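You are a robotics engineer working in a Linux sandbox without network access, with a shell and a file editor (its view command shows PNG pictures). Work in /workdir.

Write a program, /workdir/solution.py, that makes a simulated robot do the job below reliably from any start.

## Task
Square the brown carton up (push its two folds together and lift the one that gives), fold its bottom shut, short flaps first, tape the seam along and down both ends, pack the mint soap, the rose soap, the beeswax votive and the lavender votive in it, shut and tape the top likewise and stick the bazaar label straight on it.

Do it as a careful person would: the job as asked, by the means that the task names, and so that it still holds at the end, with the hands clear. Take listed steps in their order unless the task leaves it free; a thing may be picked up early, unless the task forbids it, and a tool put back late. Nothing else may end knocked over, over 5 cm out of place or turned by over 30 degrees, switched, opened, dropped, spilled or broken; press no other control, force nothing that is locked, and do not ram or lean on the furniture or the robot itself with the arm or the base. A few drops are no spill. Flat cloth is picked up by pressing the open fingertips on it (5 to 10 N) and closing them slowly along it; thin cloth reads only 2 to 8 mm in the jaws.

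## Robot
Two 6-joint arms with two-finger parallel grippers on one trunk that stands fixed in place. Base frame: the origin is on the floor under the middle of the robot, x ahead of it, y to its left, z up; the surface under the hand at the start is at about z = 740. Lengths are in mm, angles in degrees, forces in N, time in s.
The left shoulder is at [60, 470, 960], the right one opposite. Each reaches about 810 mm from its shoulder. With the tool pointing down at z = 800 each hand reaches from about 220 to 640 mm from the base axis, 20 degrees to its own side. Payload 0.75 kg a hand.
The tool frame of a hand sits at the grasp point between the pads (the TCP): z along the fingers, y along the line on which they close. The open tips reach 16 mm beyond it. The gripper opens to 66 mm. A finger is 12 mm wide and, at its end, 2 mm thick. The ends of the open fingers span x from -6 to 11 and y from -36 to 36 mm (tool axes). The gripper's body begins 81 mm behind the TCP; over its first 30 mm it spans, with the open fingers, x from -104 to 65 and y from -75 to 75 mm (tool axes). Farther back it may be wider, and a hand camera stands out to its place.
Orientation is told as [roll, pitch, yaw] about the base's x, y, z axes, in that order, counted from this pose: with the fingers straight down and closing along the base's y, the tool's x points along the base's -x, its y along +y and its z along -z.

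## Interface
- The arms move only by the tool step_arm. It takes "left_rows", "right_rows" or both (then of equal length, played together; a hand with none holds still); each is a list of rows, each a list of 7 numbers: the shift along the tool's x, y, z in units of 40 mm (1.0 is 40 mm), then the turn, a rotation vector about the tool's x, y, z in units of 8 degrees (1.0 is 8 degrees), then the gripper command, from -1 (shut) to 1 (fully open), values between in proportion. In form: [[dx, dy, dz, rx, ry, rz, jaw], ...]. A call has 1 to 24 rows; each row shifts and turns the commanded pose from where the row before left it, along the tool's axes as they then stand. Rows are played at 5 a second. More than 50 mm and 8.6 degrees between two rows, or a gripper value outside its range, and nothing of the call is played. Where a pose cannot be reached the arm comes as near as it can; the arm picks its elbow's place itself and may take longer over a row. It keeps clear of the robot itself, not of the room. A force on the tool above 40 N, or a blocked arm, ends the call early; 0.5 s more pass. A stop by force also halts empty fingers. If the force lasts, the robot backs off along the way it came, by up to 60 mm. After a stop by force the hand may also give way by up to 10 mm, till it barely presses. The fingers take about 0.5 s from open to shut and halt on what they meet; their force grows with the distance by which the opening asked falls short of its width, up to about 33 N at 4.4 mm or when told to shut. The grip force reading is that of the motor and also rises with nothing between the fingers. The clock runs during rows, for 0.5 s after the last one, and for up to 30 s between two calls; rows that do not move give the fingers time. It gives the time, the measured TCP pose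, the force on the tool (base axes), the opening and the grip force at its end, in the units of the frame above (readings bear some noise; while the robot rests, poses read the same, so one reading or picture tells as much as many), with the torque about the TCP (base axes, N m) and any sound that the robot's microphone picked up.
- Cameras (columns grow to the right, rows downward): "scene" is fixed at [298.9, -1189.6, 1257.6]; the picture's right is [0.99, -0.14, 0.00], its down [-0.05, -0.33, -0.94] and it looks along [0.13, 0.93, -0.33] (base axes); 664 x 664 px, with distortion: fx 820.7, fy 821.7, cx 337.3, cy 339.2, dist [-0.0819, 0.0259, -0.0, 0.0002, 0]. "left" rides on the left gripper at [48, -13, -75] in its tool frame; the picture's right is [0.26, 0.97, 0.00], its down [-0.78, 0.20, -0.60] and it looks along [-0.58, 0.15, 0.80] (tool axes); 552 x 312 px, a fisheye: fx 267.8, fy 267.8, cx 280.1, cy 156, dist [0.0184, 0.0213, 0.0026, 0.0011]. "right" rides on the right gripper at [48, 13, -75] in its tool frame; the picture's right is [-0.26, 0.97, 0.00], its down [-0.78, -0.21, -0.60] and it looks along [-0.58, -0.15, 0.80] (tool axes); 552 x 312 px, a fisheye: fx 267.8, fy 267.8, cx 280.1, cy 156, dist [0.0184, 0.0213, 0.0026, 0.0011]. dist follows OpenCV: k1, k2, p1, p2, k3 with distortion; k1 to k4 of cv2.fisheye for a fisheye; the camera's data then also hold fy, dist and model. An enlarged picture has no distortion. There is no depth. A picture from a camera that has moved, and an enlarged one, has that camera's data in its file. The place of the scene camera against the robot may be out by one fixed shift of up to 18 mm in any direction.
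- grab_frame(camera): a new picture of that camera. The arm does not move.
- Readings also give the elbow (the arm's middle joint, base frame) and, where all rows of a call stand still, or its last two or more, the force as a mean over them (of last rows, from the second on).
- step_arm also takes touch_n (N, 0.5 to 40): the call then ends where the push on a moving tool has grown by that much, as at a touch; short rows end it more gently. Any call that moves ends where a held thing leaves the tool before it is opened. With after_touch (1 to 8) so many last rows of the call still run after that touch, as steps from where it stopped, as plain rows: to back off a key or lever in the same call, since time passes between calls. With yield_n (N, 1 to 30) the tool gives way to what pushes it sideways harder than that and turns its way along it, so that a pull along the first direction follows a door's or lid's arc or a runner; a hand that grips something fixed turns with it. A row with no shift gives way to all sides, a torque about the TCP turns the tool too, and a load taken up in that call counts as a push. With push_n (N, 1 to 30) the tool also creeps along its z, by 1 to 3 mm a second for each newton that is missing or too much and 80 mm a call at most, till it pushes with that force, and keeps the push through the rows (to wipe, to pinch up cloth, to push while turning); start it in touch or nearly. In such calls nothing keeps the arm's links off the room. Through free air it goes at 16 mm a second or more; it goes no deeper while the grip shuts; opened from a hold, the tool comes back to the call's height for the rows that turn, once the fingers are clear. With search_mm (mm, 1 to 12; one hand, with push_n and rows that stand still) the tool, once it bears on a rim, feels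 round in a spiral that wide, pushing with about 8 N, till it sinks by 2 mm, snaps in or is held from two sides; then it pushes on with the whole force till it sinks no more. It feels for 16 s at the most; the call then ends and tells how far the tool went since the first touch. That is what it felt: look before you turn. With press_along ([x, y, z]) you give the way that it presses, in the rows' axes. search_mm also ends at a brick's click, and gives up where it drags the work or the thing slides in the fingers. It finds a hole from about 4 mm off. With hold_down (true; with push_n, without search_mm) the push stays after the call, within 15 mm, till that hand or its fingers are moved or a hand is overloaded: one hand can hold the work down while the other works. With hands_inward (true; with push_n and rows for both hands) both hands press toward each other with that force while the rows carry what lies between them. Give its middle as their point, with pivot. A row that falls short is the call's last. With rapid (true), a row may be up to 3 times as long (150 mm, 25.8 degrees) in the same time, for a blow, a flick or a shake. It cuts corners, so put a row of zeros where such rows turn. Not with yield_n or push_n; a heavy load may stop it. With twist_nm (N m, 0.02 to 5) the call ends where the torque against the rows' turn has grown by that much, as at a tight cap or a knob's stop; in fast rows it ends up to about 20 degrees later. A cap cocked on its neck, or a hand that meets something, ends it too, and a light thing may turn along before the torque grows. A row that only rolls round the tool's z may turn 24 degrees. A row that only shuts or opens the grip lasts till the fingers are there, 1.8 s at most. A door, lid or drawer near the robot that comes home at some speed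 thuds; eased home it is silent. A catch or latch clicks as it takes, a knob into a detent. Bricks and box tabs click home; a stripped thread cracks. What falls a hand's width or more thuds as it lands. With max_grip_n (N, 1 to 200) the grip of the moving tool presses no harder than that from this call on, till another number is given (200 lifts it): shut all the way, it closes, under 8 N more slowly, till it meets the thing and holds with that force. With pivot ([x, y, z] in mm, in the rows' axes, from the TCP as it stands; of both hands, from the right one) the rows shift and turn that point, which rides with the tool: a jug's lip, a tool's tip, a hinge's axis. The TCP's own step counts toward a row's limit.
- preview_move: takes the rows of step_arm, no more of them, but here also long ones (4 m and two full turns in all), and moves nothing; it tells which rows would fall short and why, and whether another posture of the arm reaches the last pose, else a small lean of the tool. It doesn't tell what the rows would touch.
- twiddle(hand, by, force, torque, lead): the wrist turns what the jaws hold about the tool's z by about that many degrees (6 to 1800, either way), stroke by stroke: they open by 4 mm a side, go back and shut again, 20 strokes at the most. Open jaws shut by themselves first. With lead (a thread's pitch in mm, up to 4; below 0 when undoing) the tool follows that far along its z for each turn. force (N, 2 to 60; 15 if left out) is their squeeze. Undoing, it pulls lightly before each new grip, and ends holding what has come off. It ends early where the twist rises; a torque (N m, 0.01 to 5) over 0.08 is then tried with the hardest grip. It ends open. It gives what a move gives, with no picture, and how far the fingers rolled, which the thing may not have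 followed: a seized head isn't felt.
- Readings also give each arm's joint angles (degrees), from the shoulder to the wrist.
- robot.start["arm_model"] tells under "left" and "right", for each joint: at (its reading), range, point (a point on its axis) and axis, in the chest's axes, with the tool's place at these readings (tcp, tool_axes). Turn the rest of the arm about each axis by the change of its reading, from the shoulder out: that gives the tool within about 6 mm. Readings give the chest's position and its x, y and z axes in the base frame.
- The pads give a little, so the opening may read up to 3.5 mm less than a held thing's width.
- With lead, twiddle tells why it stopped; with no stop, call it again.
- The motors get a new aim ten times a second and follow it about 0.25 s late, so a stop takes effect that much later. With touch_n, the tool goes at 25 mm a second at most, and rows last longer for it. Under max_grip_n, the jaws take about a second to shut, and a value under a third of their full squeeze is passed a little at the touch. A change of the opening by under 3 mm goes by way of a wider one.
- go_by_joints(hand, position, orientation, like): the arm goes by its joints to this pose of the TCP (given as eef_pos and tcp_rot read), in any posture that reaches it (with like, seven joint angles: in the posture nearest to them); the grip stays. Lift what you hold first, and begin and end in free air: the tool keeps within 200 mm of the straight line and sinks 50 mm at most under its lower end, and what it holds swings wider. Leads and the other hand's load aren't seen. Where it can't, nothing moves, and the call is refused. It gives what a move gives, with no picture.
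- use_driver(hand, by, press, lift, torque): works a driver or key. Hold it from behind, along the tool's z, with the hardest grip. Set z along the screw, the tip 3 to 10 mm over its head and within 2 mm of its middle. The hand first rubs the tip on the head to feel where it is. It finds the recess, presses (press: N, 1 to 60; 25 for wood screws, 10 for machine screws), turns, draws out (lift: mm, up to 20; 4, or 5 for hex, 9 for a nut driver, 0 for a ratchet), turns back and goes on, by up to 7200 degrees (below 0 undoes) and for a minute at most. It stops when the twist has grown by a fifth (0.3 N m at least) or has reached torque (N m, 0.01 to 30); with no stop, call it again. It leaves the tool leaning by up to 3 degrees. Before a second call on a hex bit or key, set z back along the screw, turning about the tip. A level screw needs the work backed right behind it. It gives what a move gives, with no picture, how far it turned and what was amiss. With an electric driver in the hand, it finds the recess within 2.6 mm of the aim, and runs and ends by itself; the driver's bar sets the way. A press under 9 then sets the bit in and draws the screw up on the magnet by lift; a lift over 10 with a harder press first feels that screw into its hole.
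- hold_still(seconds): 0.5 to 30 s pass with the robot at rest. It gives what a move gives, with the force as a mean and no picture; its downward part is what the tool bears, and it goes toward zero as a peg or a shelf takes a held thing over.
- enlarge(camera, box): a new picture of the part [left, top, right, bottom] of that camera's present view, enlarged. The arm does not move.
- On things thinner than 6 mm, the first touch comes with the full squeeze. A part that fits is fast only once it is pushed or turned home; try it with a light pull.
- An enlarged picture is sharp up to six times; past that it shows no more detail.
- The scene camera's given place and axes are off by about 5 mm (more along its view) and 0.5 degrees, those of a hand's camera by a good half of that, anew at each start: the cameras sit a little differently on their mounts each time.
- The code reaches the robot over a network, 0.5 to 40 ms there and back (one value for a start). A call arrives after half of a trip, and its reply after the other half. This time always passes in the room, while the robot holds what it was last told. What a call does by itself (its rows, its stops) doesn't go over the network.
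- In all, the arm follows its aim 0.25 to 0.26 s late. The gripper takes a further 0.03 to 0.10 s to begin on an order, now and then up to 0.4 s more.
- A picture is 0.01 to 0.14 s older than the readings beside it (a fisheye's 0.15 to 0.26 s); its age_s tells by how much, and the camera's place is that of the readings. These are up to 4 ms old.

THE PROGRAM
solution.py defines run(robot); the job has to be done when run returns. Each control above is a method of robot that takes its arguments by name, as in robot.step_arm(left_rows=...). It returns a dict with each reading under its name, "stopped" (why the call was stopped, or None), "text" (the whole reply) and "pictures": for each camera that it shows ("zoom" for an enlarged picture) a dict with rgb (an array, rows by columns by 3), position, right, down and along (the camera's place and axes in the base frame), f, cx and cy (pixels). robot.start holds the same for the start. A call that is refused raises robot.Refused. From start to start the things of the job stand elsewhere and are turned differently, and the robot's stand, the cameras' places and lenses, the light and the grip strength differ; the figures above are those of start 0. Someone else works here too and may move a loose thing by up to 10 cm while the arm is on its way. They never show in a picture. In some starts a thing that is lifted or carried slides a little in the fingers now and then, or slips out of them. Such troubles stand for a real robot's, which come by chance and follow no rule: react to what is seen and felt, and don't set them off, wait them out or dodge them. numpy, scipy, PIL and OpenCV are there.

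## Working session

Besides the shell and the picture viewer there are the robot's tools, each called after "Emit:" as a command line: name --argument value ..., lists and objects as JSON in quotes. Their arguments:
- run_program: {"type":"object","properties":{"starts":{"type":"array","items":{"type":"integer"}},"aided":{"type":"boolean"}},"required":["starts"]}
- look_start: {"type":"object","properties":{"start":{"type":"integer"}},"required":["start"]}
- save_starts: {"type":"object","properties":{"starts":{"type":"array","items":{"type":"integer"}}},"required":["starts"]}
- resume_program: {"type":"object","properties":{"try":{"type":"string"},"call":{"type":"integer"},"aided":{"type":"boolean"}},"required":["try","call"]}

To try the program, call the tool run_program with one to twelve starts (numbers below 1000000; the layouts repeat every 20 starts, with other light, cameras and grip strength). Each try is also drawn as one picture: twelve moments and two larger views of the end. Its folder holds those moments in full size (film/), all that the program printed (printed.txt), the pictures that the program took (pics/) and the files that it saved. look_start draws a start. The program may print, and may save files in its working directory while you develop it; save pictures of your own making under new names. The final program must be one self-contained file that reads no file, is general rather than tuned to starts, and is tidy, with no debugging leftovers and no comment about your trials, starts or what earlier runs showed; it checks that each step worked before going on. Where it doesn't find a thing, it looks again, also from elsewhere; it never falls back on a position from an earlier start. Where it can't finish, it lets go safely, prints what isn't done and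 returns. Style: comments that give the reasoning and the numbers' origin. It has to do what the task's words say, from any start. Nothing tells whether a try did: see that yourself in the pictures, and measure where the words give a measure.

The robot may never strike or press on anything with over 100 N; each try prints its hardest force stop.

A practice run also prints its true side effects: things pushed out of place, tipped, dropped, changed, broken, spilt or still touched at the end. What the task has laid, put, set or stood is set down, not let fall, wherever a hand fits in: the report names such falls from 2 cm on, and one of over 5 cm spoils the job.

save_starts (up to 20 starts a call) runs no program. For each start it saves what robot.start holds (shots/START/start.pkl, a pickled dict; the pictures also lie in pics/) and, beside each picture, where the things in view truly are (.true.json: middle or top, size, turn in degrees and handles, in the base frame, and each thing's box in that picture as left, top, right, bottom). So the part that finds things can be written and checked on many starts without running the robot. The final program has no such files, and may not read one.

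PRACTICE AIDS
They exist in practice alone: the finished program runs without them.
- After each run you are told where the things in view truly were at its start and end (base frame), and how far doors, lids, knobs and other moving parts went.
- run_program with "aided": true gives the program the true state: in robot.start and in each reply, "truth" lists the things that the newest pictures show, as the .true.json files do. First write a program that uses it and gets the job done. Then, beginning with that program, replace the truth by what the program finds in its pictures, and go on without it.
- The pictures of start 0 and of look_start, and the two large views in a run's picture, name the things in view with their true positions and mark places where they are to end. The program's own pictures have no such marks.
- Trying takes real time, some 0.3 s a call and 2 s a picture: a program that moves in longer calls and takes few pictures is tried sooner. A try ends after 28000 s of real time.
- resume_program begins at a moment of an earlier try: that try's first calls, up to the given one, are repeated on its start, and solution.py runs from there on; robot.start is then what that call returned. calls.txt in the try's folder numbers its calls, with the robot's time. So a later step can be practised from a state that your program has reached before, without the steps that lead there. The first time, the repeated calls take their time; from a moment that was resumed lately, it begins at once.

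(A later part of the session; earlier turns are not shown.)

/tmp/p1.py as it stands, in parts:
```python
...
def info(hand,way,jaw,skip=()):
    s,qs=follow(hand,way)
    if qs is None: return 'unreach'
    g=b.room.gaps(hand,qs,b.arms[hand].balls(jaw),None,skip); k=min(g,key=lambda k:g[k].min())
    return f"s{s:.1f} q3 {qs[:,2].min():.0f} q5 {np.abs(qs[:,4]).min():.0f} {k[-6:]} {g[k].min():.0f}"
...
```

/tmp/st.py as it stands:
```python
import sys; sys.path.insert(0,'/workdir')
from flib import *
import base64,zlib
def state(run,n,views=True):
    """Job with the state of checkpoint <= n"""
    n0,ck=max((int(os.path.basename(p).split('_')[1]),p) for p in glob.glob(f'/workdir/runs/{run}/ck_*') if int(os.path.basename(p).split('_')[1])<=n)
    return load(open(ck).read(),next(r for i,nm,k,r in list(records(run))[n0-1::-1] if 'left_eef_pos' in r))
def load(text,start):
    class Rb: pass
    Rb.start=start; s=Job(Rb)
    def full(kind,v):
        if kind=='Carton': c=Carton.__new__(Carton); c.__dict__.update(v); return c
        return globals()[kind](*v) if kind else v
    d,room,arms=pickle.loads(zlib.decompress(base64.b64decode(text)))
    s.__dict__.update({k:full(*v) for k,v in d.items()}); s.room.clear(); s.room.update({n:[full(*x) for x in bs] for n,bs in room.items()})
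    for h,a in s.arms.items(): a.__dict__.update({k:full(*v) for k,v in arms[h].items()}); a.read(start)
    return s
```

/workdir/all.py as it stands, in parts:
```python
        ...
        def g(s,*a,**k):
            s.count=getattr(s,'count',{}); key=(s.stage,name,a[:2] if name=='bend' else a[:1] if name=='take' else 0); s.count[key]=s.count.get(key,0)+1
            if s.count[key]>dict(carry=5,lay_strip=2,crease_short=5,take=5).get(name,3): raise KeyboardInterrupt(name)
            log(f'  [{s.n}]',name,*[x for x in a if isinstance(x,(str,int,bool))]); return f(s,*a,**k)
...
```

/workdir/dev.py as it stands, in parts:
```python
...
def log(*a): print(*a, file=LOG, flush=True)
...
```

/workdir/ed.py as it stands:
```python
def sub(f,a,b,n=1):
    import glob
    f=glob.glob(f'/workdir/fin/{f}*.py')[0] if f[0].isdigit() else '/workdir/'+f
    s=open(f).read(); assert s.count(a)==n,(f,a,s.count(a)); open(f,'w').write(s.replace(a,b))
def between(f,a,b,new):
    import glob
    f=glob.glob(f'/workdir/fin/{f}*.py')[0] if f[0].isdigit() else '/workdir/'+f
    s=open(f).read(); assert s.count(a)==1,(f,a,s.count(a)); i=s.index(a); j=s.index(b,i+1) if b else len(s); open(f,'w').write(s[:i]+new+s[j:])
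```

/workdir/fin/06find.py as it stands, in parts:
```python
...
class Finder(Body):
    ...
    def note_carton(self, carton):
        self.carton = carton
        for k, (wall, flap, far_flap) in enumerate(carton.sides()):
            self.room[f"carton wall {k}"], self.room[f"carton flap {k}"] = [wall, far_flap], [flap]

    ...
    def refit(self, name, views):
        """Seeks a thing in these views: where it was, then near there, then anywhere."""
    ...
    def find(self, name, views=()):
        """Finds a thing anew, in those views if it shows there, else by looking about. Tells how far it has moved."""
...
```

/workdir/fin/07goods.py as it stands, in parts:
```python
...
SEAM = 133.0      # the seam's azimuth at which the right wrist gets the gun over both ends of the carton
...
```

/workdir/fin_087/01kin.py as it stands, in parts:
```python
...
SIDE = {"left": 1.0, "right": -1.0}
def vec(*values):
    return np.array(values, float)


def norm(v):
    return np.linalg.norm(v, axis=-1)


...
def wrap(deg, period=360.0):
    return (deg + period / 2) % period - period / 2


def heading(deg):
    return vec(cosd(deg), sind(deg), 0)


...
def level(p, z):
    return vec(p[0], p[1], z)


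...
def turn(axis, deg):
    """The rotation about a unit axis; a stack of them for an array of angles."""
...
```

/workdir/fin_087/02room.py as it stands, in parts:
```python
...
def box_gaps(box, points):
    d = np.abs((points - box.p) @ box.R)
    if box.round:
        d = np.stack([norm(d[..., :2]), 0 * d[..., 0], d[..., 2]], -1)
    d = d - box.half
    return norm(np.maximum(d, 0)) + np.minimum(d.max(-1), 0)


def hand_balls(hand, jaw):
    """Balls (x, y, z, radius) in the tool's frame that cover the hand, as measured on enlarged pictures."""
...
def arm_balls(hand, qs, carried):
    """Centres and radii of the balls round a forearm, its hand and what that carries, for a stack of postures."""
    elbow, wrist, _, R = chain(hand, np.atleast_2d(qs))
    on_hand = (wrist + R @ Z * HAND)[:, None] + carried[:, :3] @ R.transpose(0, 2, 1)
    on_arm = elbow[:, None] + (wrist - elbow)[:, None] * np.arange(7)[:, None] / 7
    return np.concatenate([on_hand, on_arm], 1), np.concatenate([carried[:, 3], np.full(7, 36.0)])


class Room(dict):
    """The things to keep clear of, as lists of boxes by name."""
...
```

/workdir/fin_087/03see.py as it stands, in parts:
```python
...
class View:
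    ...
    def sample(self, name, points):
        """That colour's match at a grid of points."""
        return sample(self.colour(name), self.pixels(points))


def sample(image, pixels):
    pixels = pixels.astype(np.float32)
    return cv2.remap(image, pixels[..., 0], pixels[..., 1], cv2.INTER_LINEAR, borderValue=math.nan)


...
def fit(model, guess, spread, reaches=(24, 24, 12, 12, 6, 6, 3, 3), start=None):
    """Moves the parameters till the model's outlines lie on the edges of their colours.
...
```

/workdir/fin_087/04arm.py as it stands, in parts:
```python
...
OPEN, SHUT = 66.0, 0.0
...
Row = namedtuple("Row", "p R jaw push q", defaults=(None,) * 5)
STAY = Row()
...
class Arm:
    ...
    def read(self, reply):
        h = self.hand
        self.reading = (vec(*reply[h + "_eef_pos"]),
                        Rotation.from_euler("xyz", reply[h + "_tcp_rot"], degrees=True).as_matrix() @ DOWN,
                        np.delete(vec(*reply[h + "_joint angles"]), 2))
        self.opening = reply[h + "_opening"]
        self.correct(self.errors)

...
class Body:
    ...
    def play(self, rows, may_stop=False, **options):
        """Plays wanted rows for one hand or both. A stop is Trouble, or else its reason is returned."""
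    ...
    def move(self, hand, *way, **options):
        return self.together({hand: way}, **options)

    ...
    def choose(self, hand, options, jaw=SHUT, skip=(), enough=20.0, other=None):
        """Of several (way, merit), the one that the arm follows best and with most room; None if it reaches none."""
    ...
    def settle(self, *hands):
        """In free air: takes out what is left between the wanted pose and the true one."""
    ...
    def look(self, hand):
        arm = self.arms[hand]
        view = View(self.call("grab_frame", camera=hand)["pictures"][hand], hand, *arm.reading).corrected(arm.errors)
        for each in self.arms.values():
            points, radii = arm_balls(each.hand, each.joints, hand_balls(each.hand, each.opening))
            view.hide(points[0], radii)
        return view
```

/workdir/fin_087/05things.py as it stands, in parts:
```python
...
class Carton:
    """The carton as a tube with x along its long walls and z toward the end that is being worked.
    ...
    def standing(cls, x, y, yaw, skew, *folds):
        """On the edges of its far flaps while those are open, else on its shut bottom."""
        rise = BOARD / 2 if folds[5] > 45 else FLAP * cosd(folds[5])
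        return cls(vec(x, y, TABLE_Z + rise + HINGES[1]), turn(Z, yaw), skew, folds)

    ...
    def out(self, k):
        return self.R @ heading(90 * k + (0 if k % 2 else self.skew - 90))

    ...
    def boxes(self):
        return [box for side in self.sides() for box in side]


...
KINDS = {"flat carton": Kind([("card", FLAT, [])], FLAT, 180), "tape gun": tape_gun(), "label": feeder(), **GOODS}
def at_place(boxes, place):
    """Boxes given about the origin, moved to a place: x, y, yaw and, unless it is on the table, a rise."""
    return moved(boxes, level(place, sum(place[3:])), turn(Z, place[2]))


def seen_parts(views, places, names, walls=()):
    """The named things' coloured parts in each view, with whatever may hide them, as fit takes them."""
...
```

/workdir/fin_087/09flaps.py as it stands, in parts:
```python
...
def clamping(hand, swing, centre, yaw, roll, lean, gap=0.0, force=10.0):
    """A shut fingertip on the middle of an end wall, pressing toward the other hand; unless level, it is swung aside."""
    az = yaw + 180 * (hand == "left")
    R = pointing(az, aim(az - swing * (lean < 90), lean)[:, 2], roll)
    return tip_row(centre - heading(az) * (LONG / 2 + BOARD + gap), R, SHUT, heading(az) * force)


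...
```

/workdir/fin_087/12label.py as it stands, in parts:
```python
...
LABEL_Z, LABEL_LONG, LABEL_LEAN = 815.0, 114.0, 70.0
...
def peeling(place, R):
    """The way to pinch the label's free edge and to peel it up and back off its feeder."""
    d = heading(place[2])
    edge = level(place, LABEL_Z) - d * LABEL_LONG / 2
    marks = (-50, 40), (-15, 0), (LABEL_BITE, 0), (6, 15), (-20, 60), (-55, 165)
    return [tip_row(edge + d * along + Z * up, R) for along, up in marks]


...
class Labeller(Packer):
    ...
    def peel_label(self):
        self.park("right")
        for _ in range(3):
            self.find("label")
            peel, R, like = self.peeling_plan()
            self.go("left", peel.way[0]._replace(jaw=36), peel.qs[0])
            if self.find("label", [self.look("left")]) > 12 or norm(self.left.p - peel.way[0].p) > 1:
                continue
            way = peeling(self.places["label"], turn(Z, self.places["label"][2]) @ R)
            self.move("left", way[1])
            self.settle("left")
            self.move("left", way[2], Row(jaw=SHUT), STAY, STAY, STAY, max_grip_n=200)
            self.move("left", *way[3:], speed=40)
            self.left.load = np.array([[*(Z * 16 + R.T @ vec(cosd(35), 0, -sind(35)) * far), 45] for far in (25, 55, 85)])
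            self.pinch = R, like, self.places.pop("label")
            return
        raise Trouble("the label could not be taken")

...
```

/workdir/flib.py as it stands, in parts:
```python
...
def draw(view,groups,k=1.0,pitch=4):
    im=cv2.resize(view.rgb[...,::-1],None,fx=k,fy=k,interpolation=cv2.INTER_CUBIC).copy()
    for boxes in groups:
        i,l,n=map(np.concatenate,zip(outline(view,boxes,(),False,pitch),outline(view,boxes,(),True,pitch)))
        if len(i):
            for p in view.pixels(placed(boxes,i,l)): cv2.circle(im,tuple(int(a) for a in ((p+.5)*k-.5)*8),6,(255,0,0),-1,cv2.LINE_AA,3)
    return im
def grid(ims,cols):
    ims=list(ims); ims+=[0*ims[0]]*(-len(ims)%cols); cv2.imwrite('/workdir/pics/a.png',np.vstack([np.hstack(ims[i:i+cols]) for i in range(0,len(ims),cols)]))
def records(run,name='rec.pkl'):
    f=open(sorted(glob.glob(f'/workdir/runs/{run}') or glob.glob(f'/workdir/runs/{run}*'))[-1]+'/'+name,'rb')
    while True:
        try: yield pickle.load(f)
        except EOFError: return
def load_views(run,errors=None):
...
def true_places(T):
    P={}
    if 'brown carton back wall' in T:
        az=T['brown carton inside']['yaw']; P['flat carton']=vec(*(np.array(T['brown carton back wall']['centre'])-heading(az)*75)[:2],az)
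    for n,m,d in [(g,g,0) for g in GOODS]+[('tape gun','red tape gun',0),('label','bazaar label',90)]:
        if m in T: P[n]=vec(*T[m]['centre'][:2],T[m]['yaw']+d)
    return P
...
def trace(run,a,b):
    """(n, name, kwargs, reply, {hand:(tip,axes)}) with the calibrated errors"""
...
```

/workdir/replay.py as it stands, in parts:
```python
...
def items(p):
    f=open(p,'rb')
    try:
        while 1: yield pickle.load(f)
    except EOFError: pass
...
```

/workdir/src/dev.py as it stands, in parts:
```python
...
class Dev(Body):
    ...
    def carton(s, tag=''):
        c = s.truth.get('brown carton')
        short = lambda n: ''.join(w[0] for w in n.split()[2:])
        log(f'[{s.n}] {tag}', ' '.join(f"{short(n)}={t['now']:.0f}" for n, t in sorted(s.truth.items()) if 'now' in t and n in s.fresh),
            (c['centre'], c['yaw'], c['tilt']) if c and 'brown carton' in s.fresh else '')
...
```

```bash
cd /workdir && cat > /tmp/f2.py <<'E'
from st import *
ims=[]
for run,n in (('087_start12',993),('087_start14',1056),('087_start0',1077),('087_start7',992)):
    b=state(run,n); V=[v for v in load_views(run) if v.info['n']>=n-1 and v.hand=='left' and v.info['stage'].startswith('lay the')]
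    pre=[v for v in V if 30<v.info['arms']['left'][1]<42]; print(run,b.places['label'],true_places(pre[0].info['truth'])['label'])
    b.refit('label',V[:1]); was=b.places['label']; print('  first',was)
    for v in pre[:2]:
        f=fit(lambda x:seen_parts([v],{**b.places,'label':x},['label'],b.carton.boxes()),was,(20,20,15),(16,10,6,4,3)); print('  ',v.info['n'],f.x,round(f.share,2),f.count,f.doubt)
    ims.append(draw(pre[0],[at_place(p[1],was) for p in KINDS['label'].parts],1.0,6))
grid(ims,2)
E
cd /tmp; python3 f2.py
```

```text
087_start12 [611.7 168.3  -0.5] [625. 170.   0.]
  first [613.3 166.6  -0.4]
   997 [605.8 164.9  -0.7] 0.45 61 [1.2 0.3 0.5]
   1015 [608.  165.4  -0.6] 0.41 54 [1.  0.3 0.5]
087_start14 [639.4  58.5  24.4] [642.  61.  25.]
  first [641.   59.1  24.2]
   1060 [647.9  57.   35.5] 0.5 37 [1.4 1.  1.2]
   1064 [646.9  57.8  35.3] 0.51 36 [1.3 1.  1.3]
087_start0 [563.4 190.1  15.9] [561. 187.  15.]
  first [563.6 190.   16. ]
   1080 [561.9 189.4  15.4] 0.78 91 [0.7 0.3 0.4]
087_start7 [534.2  92.6 -11.7] [535.  99. -11.]
  first [534.   92.1 -12.3]
   1021 [534.1  91.7 -12.8] 0.66 84 [0.8 0.3 0.4]
```

View /workdir/pics/a.png

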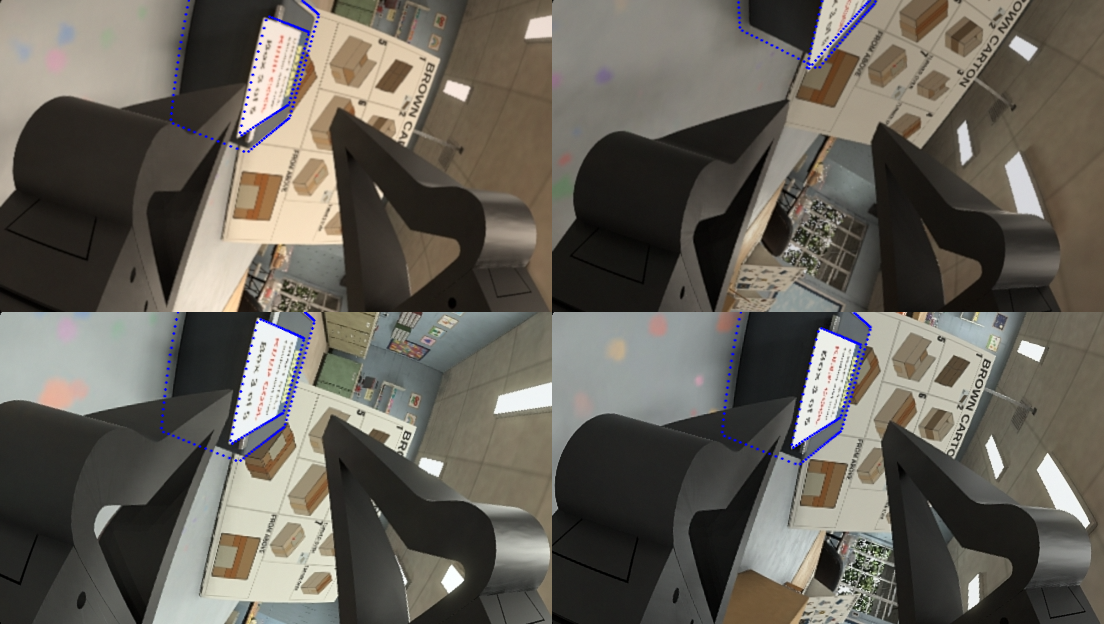

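```bash
cd /workdir && cat > /tmp/e1.py <<'E'
from ed import *
sub('12','''            if self.find("label", [self.look("left")]) > 12 or norm(self.left.p - peel.way[0].p) > 1:
                continue
            way = peeling(self.places["label"], turn(Z, self.places["label"][2]) @ R)
            self.move("left", way[1])
            self.settle("left")
            self.move("left", way[2], Row(jaw=SHUT), STAY, STAY, STAY, max_grip_n=200)
            self.move("left", *way[3:], speed=40)
''','''            # From here it shows nearly edge on: enough to tell that it is still there, not to measure it.
            place = self.places["label"]
            middle = np.stack(np.meshgrid((-35, -15, 5, 25), (-24, -8, 8, 24)), -1) @ turn(Z, place[2]).T[:2]
            if (self.look("left").sample("white", middle + level(place, LABEL_Z)) < 0.3).mean() > 0.6:
                continue
            self.move("left", peel.way[1])
            self.settle("left")
            self.move("left", peel.way[2], Row(jaw=SHUT), STAY, STAY, STAY, max_grip_n=200)
            self.move("left", *peel.way[3:], speed=40)
''')
E
PYTHONPATH=. python3 /tmp/e1.py; cat > /tmp/f3.py <<'E'
from st import *
for s in (12,14,0,7,2,4,18):
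    run=f'087_start{s}'; n=int(re.findall(r'\[(\d+)\] peel_label',open(f'/workdir/runs/{run}/log.txt').read())[0])
    b=state(run,n); V=[v for v in load_views(run) if v.info['n']>=n-1 and v.hand=='left' and v.info['stage'].startswith('lay the')]
    pre=[v for v in V if 30<v.info['arms']['left'][1]<42]; b.refit('label',V[:1]); out=[]
    for off in ((0,0,0),(40,0,0),(-40,0,0),(0,50,0),(0,-50,0)):
        place=b.places['label']+off
        middle = np.stack(np.meshgrid((-35, -15, 5, 25), (-24, -8, 8, 24)), -1) @ turn(Z, place[2]).T[:2]
        w=pre[0].sample('white',middle+level(place,LABEL_Z)); out.append(f'{(w<.3).mean():.2f}/{np.isnan(w).mean():.1f}')
    print(s,out)
E
cd /tmp; python3 f3.py; cd /workdir; for s in 1 0 7; do echo == $s; sed -n "/t=[0-9]* fold the top's short/,/lay_strip\|TROUBLE\|CAP\|SKIP/p" runs/087_start$s/log.txt | cut -c1-120 | sed 's/  */ /g; s/\. / /g' | head -42 | tr '\n' ';'; echo; done
```

```text
12 ['0.00/0.0', '0.25/0.0', '0.06/0.2', '0.19/0.4', '0.19/0.0']
14 ['0.00/0.7', '0.00/0.7', '0.12/0.7', '0.00/1.0', '0.50/0.0']
0 ['0.06/0.0', '0.44/0.0', '0.12/0.1', '0.38/0.4', '0.38/0.3']
7 ['0.06/0.0', '0.31/0.0', '0.06/0.2', '0.38/0.4', '0.38/0.2']
2 ['0.00/0.0', '0.50/0.0', '0.12/0.1', '0.31/0.4', '0.25/0.1']
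4 ['0.00/0.0', '0.06/0.0', '0.12/0.1', '0.31/0.4', '0.19/0.1']
18 ['0.00/0.0', '0.38/0.0', '0.12/0.1', '0.25/0.4', '0.38/0.2']
== 1
[899] t=1703 fold the top's short flaps | inside nan -46.0 tilt nan walls [87.4, 87.4, 92.6] bottom [89.7, 89.7, 90.0, 9; [915] see [ 396 -191 136 92 85 0 85 2.] 0.82 247; [915] bend left 3; [937] see [ 393 -157 133 92 87 0 85 45.] 0.8 265; [937] bend right 1; [955] see [ 358 -177 135 91 89 45 90 40.] 0.88 279; [955] carry False; [973] see [ 337 -153 134 91 87 43 85 40.] 0.73 209; [973] carry False; [975] left shift the carton: gap -8 worth -44 az -76 lean 72;[978] trouble in shut and tape the top : the left arm stays short of [231 -31 862.]; [985] see [ 339 -154 134 91 88 40 92 40.] 0.89 274; [997] bend left 3; [997] carry False; [998] left shift the carton: gap -7 worth -42 az -76 lean 72; [1015] see [ 338 -152 134 91 86 39 93 40.] 0.91 257; [1042] see [ 343 -126 134 91 88 41 95 47.] 0.93 315; [1042] carry False; [1044] left shift the carton: gap -4 worth -28 az -76 lean 72; [1062] see [ 343 -125 134 91 87 41 89 47.] 0.9 238; [1062] carry False; [1064] left shift the carton: gap -5 worth -31 az -76 lean 72; [1080] see [ 342 -126 134 91 87 41 87 48.] 0.89 246;[1080] SKIP shut and tape the top carry;
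== 0
[748] t=1517 fold the top's short flaps | inside nan -46.0 tilt nan walls [87.4, 87.4, 92.6] bottom [89.7, 89.7, 90.0, 9; [763] see [ 389 -200 135 94 88 -2 92 6.] 0.8 225; [763] bend left 3; [787] see [ 383 -167 135 93 88 -2 89 47.] 0.81 262; [787] bend right 1; [807] see [ 348 -185 137 93 91 46 90 44.] 0.79 218; [807] carry False; [809] left shift the carton: gap -7 worth -41 az -73 lean 72; [825] see [ 396 -204 132 93 89 45 88 45.] 0.86 248; [833] see [ 393 -200 133 92 89 91 95 95.] 0.92 98; [843] lay_strip;
== 7
[693] t=1370 fold the top's short flaps | inside nan -47.0 tilt nan walls [87.4, 87.4, 92.6] bottom [89.7, 89.7, 90.0, 9; [711] see [ 393 -191 135 93 88 1 89 -8.] 0.8 233; [711] bend left 3; [735] see [ 387 -156 135 92 90 1 89 47.] 0.78 263; [735] bend right 1; [749] see [ 351 -176 136 92 93 45 89 39.] 0.89 277; [749] carry False; [751] left shift the carton: gap -4 worth -32 az -74 lean 72; [762] see [ 396 -201 133 92 91 48 91 39.] 0.86 252; [770] see [ 392 -197 133 92 91 81 99 85.] 0.83 135; [785] lay_strip;
```

```bash
cd /workdir && sed -i 's/LABEL_Z)) < 0.3).mean() > 0.6:/LABEL_Z)) < 0.3).mean() > 0.2:/' fin/12label.py && cat > /tmp/f4.py <<'E'
from st import *
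def show(run,a,b,hands):
    T={}; print('==',run)
    for n,name,k,r,o in trace(run,a,b):
        T.update({t['name']:t for t in r['truth']}); W=T['brown carton']; y=W['yaw']+90; d=heading(y); d=d*np.sign(d@(vec(*W['centre'])-vec(400,-195,0))); c=vec(*W['centre'])-d*76.7
        hs=[h for h in SIDE if h+'_rows' in k]; B=turn(Z,wrap(W['yaw']-133,180)+133)
        if any(norm((o[h][0]-c))<220 for h in hs):
            print(n,len(k[hs[0]+'_rows']),'c',c[:2].round(),W['yaw'],W['tilt'],*[f'{h[0]}{((o[h][0]-c)@B).round().astype(int)}' for h in hs],[round(T.get(f'brown carton {x} top flap',{}).get('now',0)) for x in ('front','back')],r['stopped'] or '')
if __name__=='__main__':
  for a in sys.argv[1:]:
    run,lo,hi=a.split(':'); show(run,int(lo),int(hi),0)
E
cd /tmp; python3 f4.py 087_start1:916:972 | awk 'NR<3||$2>1'; python3 f4.py 087_start1:1043:1060| awk 'NR<3||$2>1'
```

```text
== 087_start1
918 24 c [ 396. -189.] -44.0 90 l[ 32 -66 204] [2, 3] 
919 5 c [ 396. -189.] -44.0 90 l[  1 -57 169] [2, 3] 
922 3 c [ 396. -189.] -44.0 90 l[  3 -56 142] [2, 3] 
929 24 c [ 395. -154.] -47.0 90 l[-2 12 74] [73, 3] 
930 13 c [ 395. -154.] -47.0 90 l[ -3   8 156] [45, 3] 
938 10 c [ 395. -154.] -47.0 90 r[ -9  63 170] [45, 3] 
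940 3 c [ 395. -154.] -47.0 90 r[ -8  63 144] [45, 3] 
951 24 c [ 361. -175.] -45.0 90 r[ -8 -20  75] [44, 71] 
952 12 c [ 361. -175.] -45.0 90 r[ -8 -22 155] [40, 43] 
958 21 c [ 361. -175.] -45.0 90 l[147   3  65] [40, 43] 
960 14 c [ 361. -175.] -45.0 90 r[-149    3   62] [40, 43] 
964 24 c [ 361. -175.] -45.0 90 l[139   5  12] r[-137    4    5] [40, 43] 
970 24 c [ 340. -151.] -46.0 90 r[-66  87 158] [40, 39] 
971 7 c [ 340. -151.] -46.0 90 r[-27  96 189] [40, 39] 
== 087_start1
1045 22 c [ 345. -124.] -46.0 90 l[146   3  71] [47, 39] 
1049 15 c [ 345. -124.] -46.0 90 r[-150    3   62] [47, 39] 
1053 24 c [ 345. -124.] -46.0 90 l[140   5  26] r[-140    3   15] [47, 39] 
1054 5 c [ 345. -124.] -46.0 90 l[146   2  75] r[-143    5   59] [47, 39] 
```

```bash
cd /tmp; cat > /tmp/f5.py <<'E'
from st import *
run,a,b=sys.argv[1],int(sys.argv[2]),int(sys.argv[3])
for n,name,k,r,o in trace(run,a,b):
    W=[t for t in r['truth'] if t['name']=='brown carton']
    print(n,[(h[0],len(k[h+'_rows'])) for h in SIDE if h+'_rows' in k],o['left'][0].round(),o['right'][0].round(),W and W[0]['centre'],r['stopped'],round(r['t'],1))
E
python3 f5.py 087_start1 962 967;python3 f5.py 087_start1 1052 1055; python3 f5.py 087_start7 754 758
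```

```text
962 [('r', 1)] [253. -72. 857.] [ 462. -282.  856.] [415.0, -121.0, 793.0] None 1831.0
963 [('r', 1)] [253. -72. 857.] [ 461. -282.  857.] [415.0, -121.0, 793.0] None 1831.7
964 [('l', 24), ('r', 24)] [259. -81. 805.] [ 455. -275.  798.] [415.0, -121.0, 793.0] None 1833.7
965 [('l', 1), ('r', 1)] [260. -79. 805.] [ 453. -275.  799.] [415.0, -121.0, 793.0] None 1834.4
966 [('l', 21)] [ 277.  246. 1010.] [ 453. -275.  799.] [415.0, -121.0, 793.0] None 1839.3
967 [('l', 4)] [ 321.  236. 1067.] [ 453. -275.  800.] [415.0, -121.0, 793.0] None 1840.6
1052 [('r', 1)] [239. -18. 858.] [ 445. -232.  859.] [400.0, -71.0, 793.0] None 2031.0
1053 [('l', 24), ('r', 24)] [244. -27. 819.] [ 440. -227.  808.] [400.0, -71.0, 793.0] None 2032.6
1054 [('l', 5), ('r', 5)] [242. -20. 868.] [ 440. -231.  852.] [400.0, -71.0, 793.0] None 2034.2
1055 [('l', 21)] [ 277.  307. 1074.] [ 441. -231.  854.] [400.0, -71.0, 793.0] None 2038.9
754 [('r', 1)] [243. -73. 856.] [ 458. -278.  857.] [406.0, -114.0, 792.0] None 1500.5
755 [('l', 24), ('r', 24)] [301. -88. 849.] [ 500. -301.  850.] [451.0, -141.0, 792.0] None 1505.9
756 [('l', 2), ('r', 2)] [297. -87. 872.] [ 503. -302.  874.] [451.0, -141.0, 792.0] None 1506.9
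757 [('l', 21)] [ 320.  235. 1078.] [ 504. -302.  876.] [451.0, -141.0, 792.0] None 1511.6
758 [('l', 1)] [ 321.  236. 1080.] [ 504. -302.  876.] [451.0, -141.0, 792.0] None 1512.9
```

```bash
cd /workdir; grep -n "^ *96[45]\b" runs/087_start1/calls.txt | cut -c1-400; cat > /tmp/f6.py <<'E'
from st import *
R=list(records('087_start1')); print({k:v for k,v in R[963][3].items() if k!='truth'}.keys())
for s in (0,1,2,4,5,7,9,12,14,18):
    t0=0; out=[]
    for n,name,k,r in records(f'087_start{s}'):
        if 't' in r and name=='step_arm':
            rows=len(k.get('left_rows') or k.get('right_rows'))
            if r['t']-t0<rows*.2+.3 and not r['stopped']: out.append((n,[h[0] for h in SIDE if h+'_rows' in k],rows,round(r['t']-t0,1)))
        t0=r.get('t',t0)
    print(s,out)
E
cd /tmp; python3 f6.py; cat /workdir/fin/02room.py
```

```text
964:964 1833.7 s step_arm
965:965 1834.4 s step_arm
dict_keys(['stopped', 't', 'left_eef_pos', 'left_tcp_rot', 'left_wrist_force', 'left_torque', 'left_opening', 'left_gripper_force', 'left_joint angles', 'left_elbow', 'left hand out of reach, approached as far as the arm can', 'right_eef_pos', 'right_tcp_rot', 'right_wrist_force', 'right_torque', 'right_opening', 'right_gripper_force', 'right_joint angles', 'right_elbow', "left joints allow a turn about the tool's z of", "right joints allow a turn about the tool's z of", 'chest position', 'chest axes'])
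0 []
1 [(489, ['l', 'r'], 24, 1.0), (491, ['l'], 16, 3.4), (510, ['l', 'r'], 24, 1.0), (512, ['l'], 16, 3.3), (528, ['l', 'r'], 24, 0.8), (530, ['l'], 16, 3.3), (531, ['l'], 24, 2.4), (532, ['l'], 17, 0.8), (562, ['l', 'r'], 24, 1.8), (964, ['l', 'r'], 24, 2.0), (976, ['l'], 22, 4.6), (977, ['l'], 3, 0.7), (1006, ['l', 'r'], 24, 1.8), (1053, ['l', 'r'], 24, 1.6), (1071, ['l', 'r'], 24, 1.6)]
2 []
4 []
5 []
7 []
9 [(37, ['r'], 24, 3.4)]
12 []
14 []
18 []


# ---------------------------------------------------------------- keeping clear of things

Box = namedtuple("Box", "p R half round", defaults=(False,))      # a round one is a cylinder about its z
TABLE_Z = 740.0


def block(centre, yaw, size, is_round=False):
    return Box(vec(*centre), turn(Z, yaw), vec(*size) / 2, is_round)


def moved(boxes, p, R):
    return [box._replace(p=p + R @ box.p, R=R @ box.R) for box in boxes]


def box_gaps(box, points):
    d = np.abs((points - box.p) @ box.R)
    if box.round:
        d = np.stack([norm(d[..., :2]), 0 * d[..., 0], d[..., 2]], -1)
    d = d - box.half
    return norm(np.maximum(d, 0)) + np.minimum(d.max(-1), 0)


def hand_balls(hand, jaw):
    """Balls (x, y, z, radius) in the tool's frame that cover the hand, as measured on enlarged pictures."""
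    balls = [(48, -13 * SIDE[hand], -75, 18), (-55, 0, -128, 20), (-92, 9, -114, 21), (-92, -9, -114, 21),
             (0, 0, -130, 35), (0, 0, -165, 33), (0, 0, -200, 38)]
    for s in (-1, 1):
        y = jaw / 2
        balls += [(2, s * (y + 1), 10, 6), (2, s * (y + 4), -6, 11), (0, s * (y + 5), -72, 16)]
        for x in (-1, 1):
            balls += [(7 * x, s * (y + 10), -28, 12), (16 * x, s * (y + 13), -52, 14),
                      (18 * x, s * 20, -96, 18), (12 * x, s * 58, -96, 18)]
    return np.array(balls, float)


def arm_balls(hand, qs, carried):
    """Centres and radii of the balls round a forearm, its hand and what that carries, for a stack of postures."""
    elbow, wrist, _, R = chain(hand, np.atleast_2d(qs))
    on_hand = (wrist + R @ Z * HAND)[:, None] + carried[:, :3] @ R.transpose(0, 2, 1)
    on_arm = elbow[:, None] + (wrist - elbow)[:, None] * np.arange(7)[:, None] / 7
    return np.concatenate([on_hand, on_arm], 1), np.concatenate([carried[:, 3], np.full(7, 36.0)])


class Room(dict):
    """The things to keep clear of, as lists of boxes by name."""

    def __init__(self):
        # The robot's own stand ends 172 ahead of its middle and is 833 high.
        super().__init__(table=[block((600, 0, TABLE_Z - 200), 0, (2000, 3000, 400))],
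                         stand=[block((-128, 0, 633), 0, (600, 1400, 400))])

    def gaps(self, hand, qs, carried, other=None, skip=()):
        """The least gap to each thing (and to the other arm's balls), for each posture."""
        points, radii = arm_balls(hand, qs, carried)
        found = {name: np.min([(box_gaps(box, points) - radii).min(1) for box in boxes], 0)
                 for name, boxes in self.items() if not name.startswith(tuple(skip))}
        if other is not None:
            found["other arm"] = (norm(points[:, :, None] - other[0]) - radii[:, None] - other[1]).min((1, 2))
        return found

    def route(self, hand, start, goal, carried, other, margin=28.0):
        """Postures to pass through from start to goal with that margin, which dwindles only near the ends."""
        weight = vec(1, 1, 0.8, 0.3, 0.45, 0.25)      # about how far each joint moves the hand
        ends = np.array([start, goal])
        at_ends = np.array(list(self.gaps(hand, ends, carried, other).values()))
        end_points = arm_balls(hand, ends, carried)[0]

        def free(qs):
            gaps = np.array(list(self.gaps(hand, qs, carried, other).values()))
            away = norm(arm_balls(hand, qs, carried)[0][:, None] - end_points).max(-1)
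            return np.all(gaps >= np.minimum(margin, (at_ends[:, None] - 3 + 0.15 * away).min(-1)), axis=0)

        def length(*qs):
            return sum(norm((b - a) * weight) for a, b in zip(qs, qs[1:]))

        def joined(a, b):
            return free(np.linspace(a, b, int(length(a, b) / 1.5) + 2)).all()

        if joined(start, goal):
            return [goal]
        rng = np.random.default_rng(0)
        for spread in (10, 20, 35):
            vias = start + (goal - start) * rng.uniform(-0.1, 1.1, (300, 1)).clip(0, 1)
            vias = np.clip(vias + rng.normal(0, spread, (300, 6)), Q_LOW + 8, Q_HIGH - 8)
            vias = vias[vias[:, 2] > 30]
            firsts, lasts = [], []
            for q in sorted(vias[free(vias)], key=lambda via: length(start, via, goal))[:80]:
                reached, leads_on = joined(start, q), joined(q, goal)
                if reached and leads_on:
                    return [q, goal]
                firsts += [q] * int(reached)
                lasts += [q] * int(leads_on)
            for a, b in sorted(product(firsts, lasts), key=lambda pair: length(start, *pair, goal))[:80]:
                if joined(a, b):
                    return [a, b, goal]
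        return None
```

```bash
cat > /tmp/f7.py <<'E'
from st import *
from collections import Counter
C=Counter()
for s in (0,1,2,4,5,7,9,12,14,18):
    for n,name,k,r,o in trace(f'087_start{s}',0,9999):
        C.update(re.sub(r'\d+','N',x) for x in r)
        for x in r:
            if 'out of reach' in x or 'short' in x:
                h=x.split()[0]; q=np.delete(vec(*r[h+'_joint angles']),2); pts,rad=arm_balls(h,q,hand_balls(h,r[h+'_opening'])); g=box_gaps(Room()['stand'][0],pts[0])-rad
                print(s,n,h,r[x],'tip',o[h][0].round(),'q',q.round(),'standgap',g.min().round(),g.argmin(),r['chest position'])
print([ (k,v) for k,v in C.items() if v<5000])
E
cd /tmp; python3 f7.py | cut -c1-420; sed -n '/t=[0-9]* turn\|FLIP\|carry True/,/spread the top/p' /workdir/runs/087_start1/log.txt | cut -c1-120 | head -24
```

```text
0 810 left row 19 (row 19: the arm would meet the robot's body; short by 7.0 mm and 5.0 degrees) tip [245. -79. 856.] q [ 72.  33. 113.  -7. -35.  92.] standgap -4.0 28 [0.1, -0.0, 960.0]
0 811 left row 1 (row 1: the arm would meet the robot's body; short by 14.0 mm and 2.0 degrees) tip [245. -80. 856.] q [ 72.  33. 113.  -7. -35.  92.] standgap -4.0 28 [0.1, -0.0, 960.0]
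0 812 left row 1 (row 1: the arm would meet the robot's body; short by 4.0 mm and 0.0 degrees) tip [245. -80. 856.] q [ 72.  33. 113.  -7. -35.  92.] standgap -4.0 28 [0.1, -0.0, 960.0]
0 819 left row 20 (row 20: joint 4 at its end (1 is at the shoulder); short by 7.0 mm and 2.0 degrees) tip [ 317.  215. 1110.] q [  42.  -13.   95. -175.  -78.  147.] standgap 306.0 7 [0.1, -0.0, 960.0]
1 489 left row 2 (row 2: the arm would meet the robot's body; short by 10.0 mm and 0.0 degrees) tip [ 252. -132.  856.] q [ 72.  41. 100. -15. -33.  38.] standgap -6.0 0 [0.1, -0.1, 960.0]
1 491 left row 12 (row 12: joint 6 at its end (1 is at the shoulder); short by 34.0 mm and 6.0 degrees) tip [331. 117. 992.] q [  56.   -1.  107.  170.  -44. -175.] standgap 214.0 0 [0.1, -0.1, 960.0]
1 510 left row 2 (row 2: the arm would meet the robot's body; short by 10.0 mm and 0.0 degrees) tip [ 257. -130.  854.] q [ 71.  41. 100. -15. -33.  38.] standgap -3.0 0 [0.1, -0.1, 960.0]
1 512 left row 11 (row 11: joint 6 at its end (1 is at the shoulder); short by 6.0 mm and 1.0 degrees) tip [336. 112. 989.] q [  55.    0.  107.  170.  -43. -175.] standgap 213.0 0 [0.1, -0.1, 960.0]
1 528 left row 1 (row 1: the arm would meet the robot's body; short by 7.0 mm and 0.0 degrees) tip [ 255. -131.  854.] q [ 72.  41. 100. -15. -34.  39.] standgap -6.0 0 [0.1, -0.1, 960.0]
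1 530 left row 11 (row 11: joint 6 at its end (1 is at the shoulder); short by 5.0 mm and 1.0 degrees) tip [334. 114. 991.] q [  56.   -0.  107.  170.  -43. -175.] standgap 213.0 0 [0.1, -0.1, 960.0]
1 531 left row 9 (row 9: the arm can't take that pose from this posture; short by 9.0 mm and 3.0 degrees) tip [ 428.   80. 1171.] q [  49.   -5.  105.  129.   -2. -144.] standgap 338.0 0 [0.1, -0.1, 960.0]
1 532 left row 1 (row 1: joint 6 at its end (1 is at the shoulder); short by 15.0 mm and 5.0 degrees) tip [ 427.   78. 1176.] q [  49.   -5.  105.  129.   -1. -144.] standgap 340.0 0 [0.1, -0.1, 960.0]
1 562 left row 6 (row 6: the arm would meet the robot's body; short by 5.0 mm and 0.0 degrees) tip [ 260. -137.  803.] q [ 71.  49.  96. -16. -37.  98.] standgap -13.0 0 [0.1, -0.1, 960.0]
1 964 left row 6 (row 6: the arm would meet the robot's body; short by 7.0 mm and 0.0 degrees) tip [259. -81. 805.] q [ 69.  44. 110. -15. -46.  96.] standgap -12.0 0 [0.1, -0.1, 960.0]
1 976 left row 20 (row 20: the arm would meet the robot's body; short by 7.0 mm and 2.0 degrees) tip [230. -52. 884.] q [ 68.  29. 121. -25. -46. 100.] standgap 5.0 28 [0.1, -0.1, 960.0]
1 977 left row 1 (row 1: the arm would meet the robot's body; short by 3.0 mm and 1.0 degrees) tip [232. -50. 874.] q [ 68.  30. 121. -22. -46.  99.] standgap -1.0 28 [0.1, -0.1, 960.0]
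1 978 left row 1 (row 1: the arm would meet the robot's body; short by 16.0 mm and 4.0 degrees) tip [233. -50. 873.] q [ 69.  30. 121. -21. -46.  99.] standgap -2.0 28 [0.1, -0.1, 960.0]
1 999 left row 20 (row 20: the arm would meet the robot's body; short by 7.0 mm and 4.0 degrees) tip [240. -43. 852.] q [ 69.  30. 121. -16. -40.  93.] standgap -2.0 28 [0.1, -0.1, 960.0]
1 1000 left row 1 (row 1: the arm would meet the robot's body; short by 6.0 mm and 2.0 degrees) tip [240. -43. 852.] q [ 69.  30. 121. -16. -40.  93.] standgap -2.0 28 [0.1, -0.1, 960.0]
1 1001 left row 1 (row 1: the arm would meet the robot's body; short by 4.0 mm and 0.0 degrees) tip [240. -42. 852.] q [ 69.  30. 121. -16. -40.  93.] standgap -2.0 28 [0.1, -0.1, 960.0]
1 1006 left row 6 (row 6: the arm would meet the robot's body; short by 9.0 mm and 0.0 degrees) tip [250. -46. 804.] q [ 68.  40. 118. -16. -47.  93.] standgap -11.0 0 [0.1, -0.1, 960.0]
1 1008 left row 20 (row 20: joint 4 at its end (1 is at the shoulder); short by 14.0 mm and 4.0 degrees) tip [ 252.  256. 1066.] q [  43.  -28.  116. -176.  -71.  146.] standgap 243.0 7 [0.1, -0.1, 960.0]
1 1045 left row 21 (row 21: the arm would meet the robot's body; short by 8.0 mm and 2.0 degrees) tip [241. -21. 864.] q [ 66.  29. 126. 159.  49. -81.] standgap -1.0 28 [0.1, -0.1, 960.0]
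1 1046 left row 1 (row 1: the arm would meet the robot's body; short by 6.0 mm and 1.0 degrees) tip [240. -20. 861.] q [ 67.  29. 126. 160.  49. -82.] standgap -2.0 28 [0.1, -0.1, 960.0]
1 1047 left row 1 (row 1: the arm would meet the robot's body; short by 4.0 mm and 1.0 degrees) tip [240. -19. 859.] q [ 67.  29. 126. 160.  49. -82.] standgap -2.0 28 [0.1, -0.1, 960.0]
1 1053 left row 5 (row 5: the arm would meet the robot's body; short by 9.0 mm and 0.0 degrees) tip [244. -27. 819.] q [ 66.  37. 123. 160.  53. -83.] standgap -4.0 27 [0.1, -0.1, 960.0]
1 1065 left row 21 (row 21: the arm would meet the robot's body; short by 23.0 mm and 5.0 degrees) tip [236. -28. 876.] q [ 66.  28. 125. 155.  49. -80.] standgap 4.0 28 [0.1, -0.1, 960.0]
1 1066 left row 1 (row 1: the arm would meet the robot's body; short by 6.0 mm and 1.0 degrees) tip [240. -21. 864.] q [ 66.  28. 126. 159.  49. -82.] standgap -1.0 28 [0.1, -0.1, 960.0]
1 1067 left row 1 (row 1: the arm would meet the robot's body; short by 10.0 mm and 1.0 degrees) tip [239. -21. 864.] q [ 67.  28. 126. 159.  49. -82.] standgap -2.0 28 [0.1, -0.1, 960.0]
1 1068 left row 1 (row 1: the arm would meet the robot's body; short by 9.0 mm and 1.0 degrees) tip [239. -21. 864.] q [ 67.  28. 126. 159.  49. -82.] standgap -2.0 28 [0.1, -0.1, 960.0]
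1 1071 left row 5 (row 5: the arm would meet the robot's body; short by 7.0 mm and 0.0 degrees) tip [243. -28. 821.] q [ 67.  37. 123. 160.  54. -83.] standgap -4.0 27 [0.1, -0.1, 960.0]
9 37 right row 13 (row 13: the arm can't take that pose from this posture; short by 4.0 mm and 3.0 degrees) tip [ 411. -235.  969.] q [ 34. -11. 137. 108.   0.  18.] standgap 177.0 13 [-0.1, -0.0, 960.2]
[("left joints allow a turn about the tool's z of", 3624), ('left_mean force', 334), ('right_mean force', 334), ('heard', 246), ('left hand out of reach, approached as far as the arm can', 31), ('stopped in row N (right hand)', 3), ('right hand out of reach, approached as far as the arm can', 1), ('stops so far', 314), ('stopped in row N (left hand)', 1)]
  [444] carry True
   [462] see [ 401. -197.  133.   93.   -0.   -3.    0.    6.] 0.88 202
  [462] pull_apart
   [479] see [ 356. -236.  134.   92.    1.  -18.   -1.  -34.] 0.83 200
  [479] carry False
   [499] see [ 357. -236.  134.   92.    1.  -18.   -1.  -34.] 0.86 206
  [499] carry False
   [519] see [ 357. -236.  134.   92.    1.  -18.   -1.  -34.] 0.86 210
  [519] carry False
[532] trouble in spread the top's long flaps : the left arm stays short of [ 320.  240. 1090.]
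```

```bash
cd /workdir
cat > /tmp/f8.py <<'E'
from st import *
b=state('087_start1',899); b.park=lambda *a:0
for xy in ((357,-236),(358,-177),(343,-126),(330,-200)):
    c=Carton.standing(*xy,134,91,90,43,90,40,90,90,90,90); b.note_carton(c); grasp=level(c.p,c.p[2]+5); goal=level(b.spot,grasp[2]); out=[]
    for aside in (0,25):
      for swing,lean in ((30,72),(45,72),(30,58),(40,58),(15,50),(30,50)):
        o=c.out(3)*aside; opts=[]
        for roll in range(-180,180,30):
            marks=[(grasp+Z*60+o,c.yaw,roll,lean,35,0),(grasp+o,c.yaw,roll,lean,25,0),(grasp+o,c.yaw,roll,lean,0,0),(goal+o,SEAM,roll,lean,0,0),(goal+o+Z*80,SEAM,roll,lean,35,0)]
            opts.append(([clamping('left',swing,*m) for m in marks],0))
        p=b.choose('left',opts,SHUT,('carton',),30); out.append(f'{aside}/{swing}/{lean}: '+(f'{p.gap:.0f},{p.worth:.0f}' if p else '-'))
    print(xy,' '.join(out))
E
cd /tmp; python3 f8.py; cd /workdir; for s in 0 2 4 5 7 9 12 14 18; do grep -A1 "pull_apart\|bend right 3" runs/087_start$s/log.txt | grep "see" | awk '{printf "%s %s; ", $4,$5}'; echo; done
```

```text
(357, -236) 0/30/72: 7,2 0/45/72: 14,12 0/30/58: 18,-7 0/40/58: 26,11 0/15/50: 6,-27 0/30/50: 19,-13 25/30/72: 9,6 25/45/72: 8,6 25/30/58: 26,4 25/40/58: 32,18 25/15/50: 16,-20 25/30/50: 37,0
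(358, -177) 0/30/72: 8,7 0/45/72: 15,13 0/30/58: 19,0 0/40/58: 26,18 0/15/50: 7,-27 0/30/50: 20,-9 25/30/72: 7,5 25/45/72: 8,6 25/30/58: 27,11 25/40/58: 32,26 25/15/50: 15,-20 25/30/50: 38,4
(343, -126) 0/30/72: -5,-16 0/45/72: 5,4 0/30/58: 4,-15 0/40/58: 22,16 0/15/50: -1,-37 0/30/50: 11,-14 25/30/72: 7,5 25/45/72: 5,4 25/30/58: 22,7 25/40/58: 26,23 25/15/50: 10,-26 25/30/50: 23,2
(330, -200) 0/30/72: -9,-34 0/45/72: 2,0 0/30/58: -3,-26 0/40/58: 9,-3 0/15/50: -4,-46 0/30/50: 2,-32 25/30/72: -3,-14 25/45/72: 5,4 25/30/58: 9,-7 25/40/58: 23,14 25/15/50: -1,-40 25/30/50: 16,-16
363. -231.; 395. -202.; 
392. -195.; 
427. -192.; 
403. -190.; 
395. -198.; 

393. -197.; 
366. -225.; 
392. -194.; 
```

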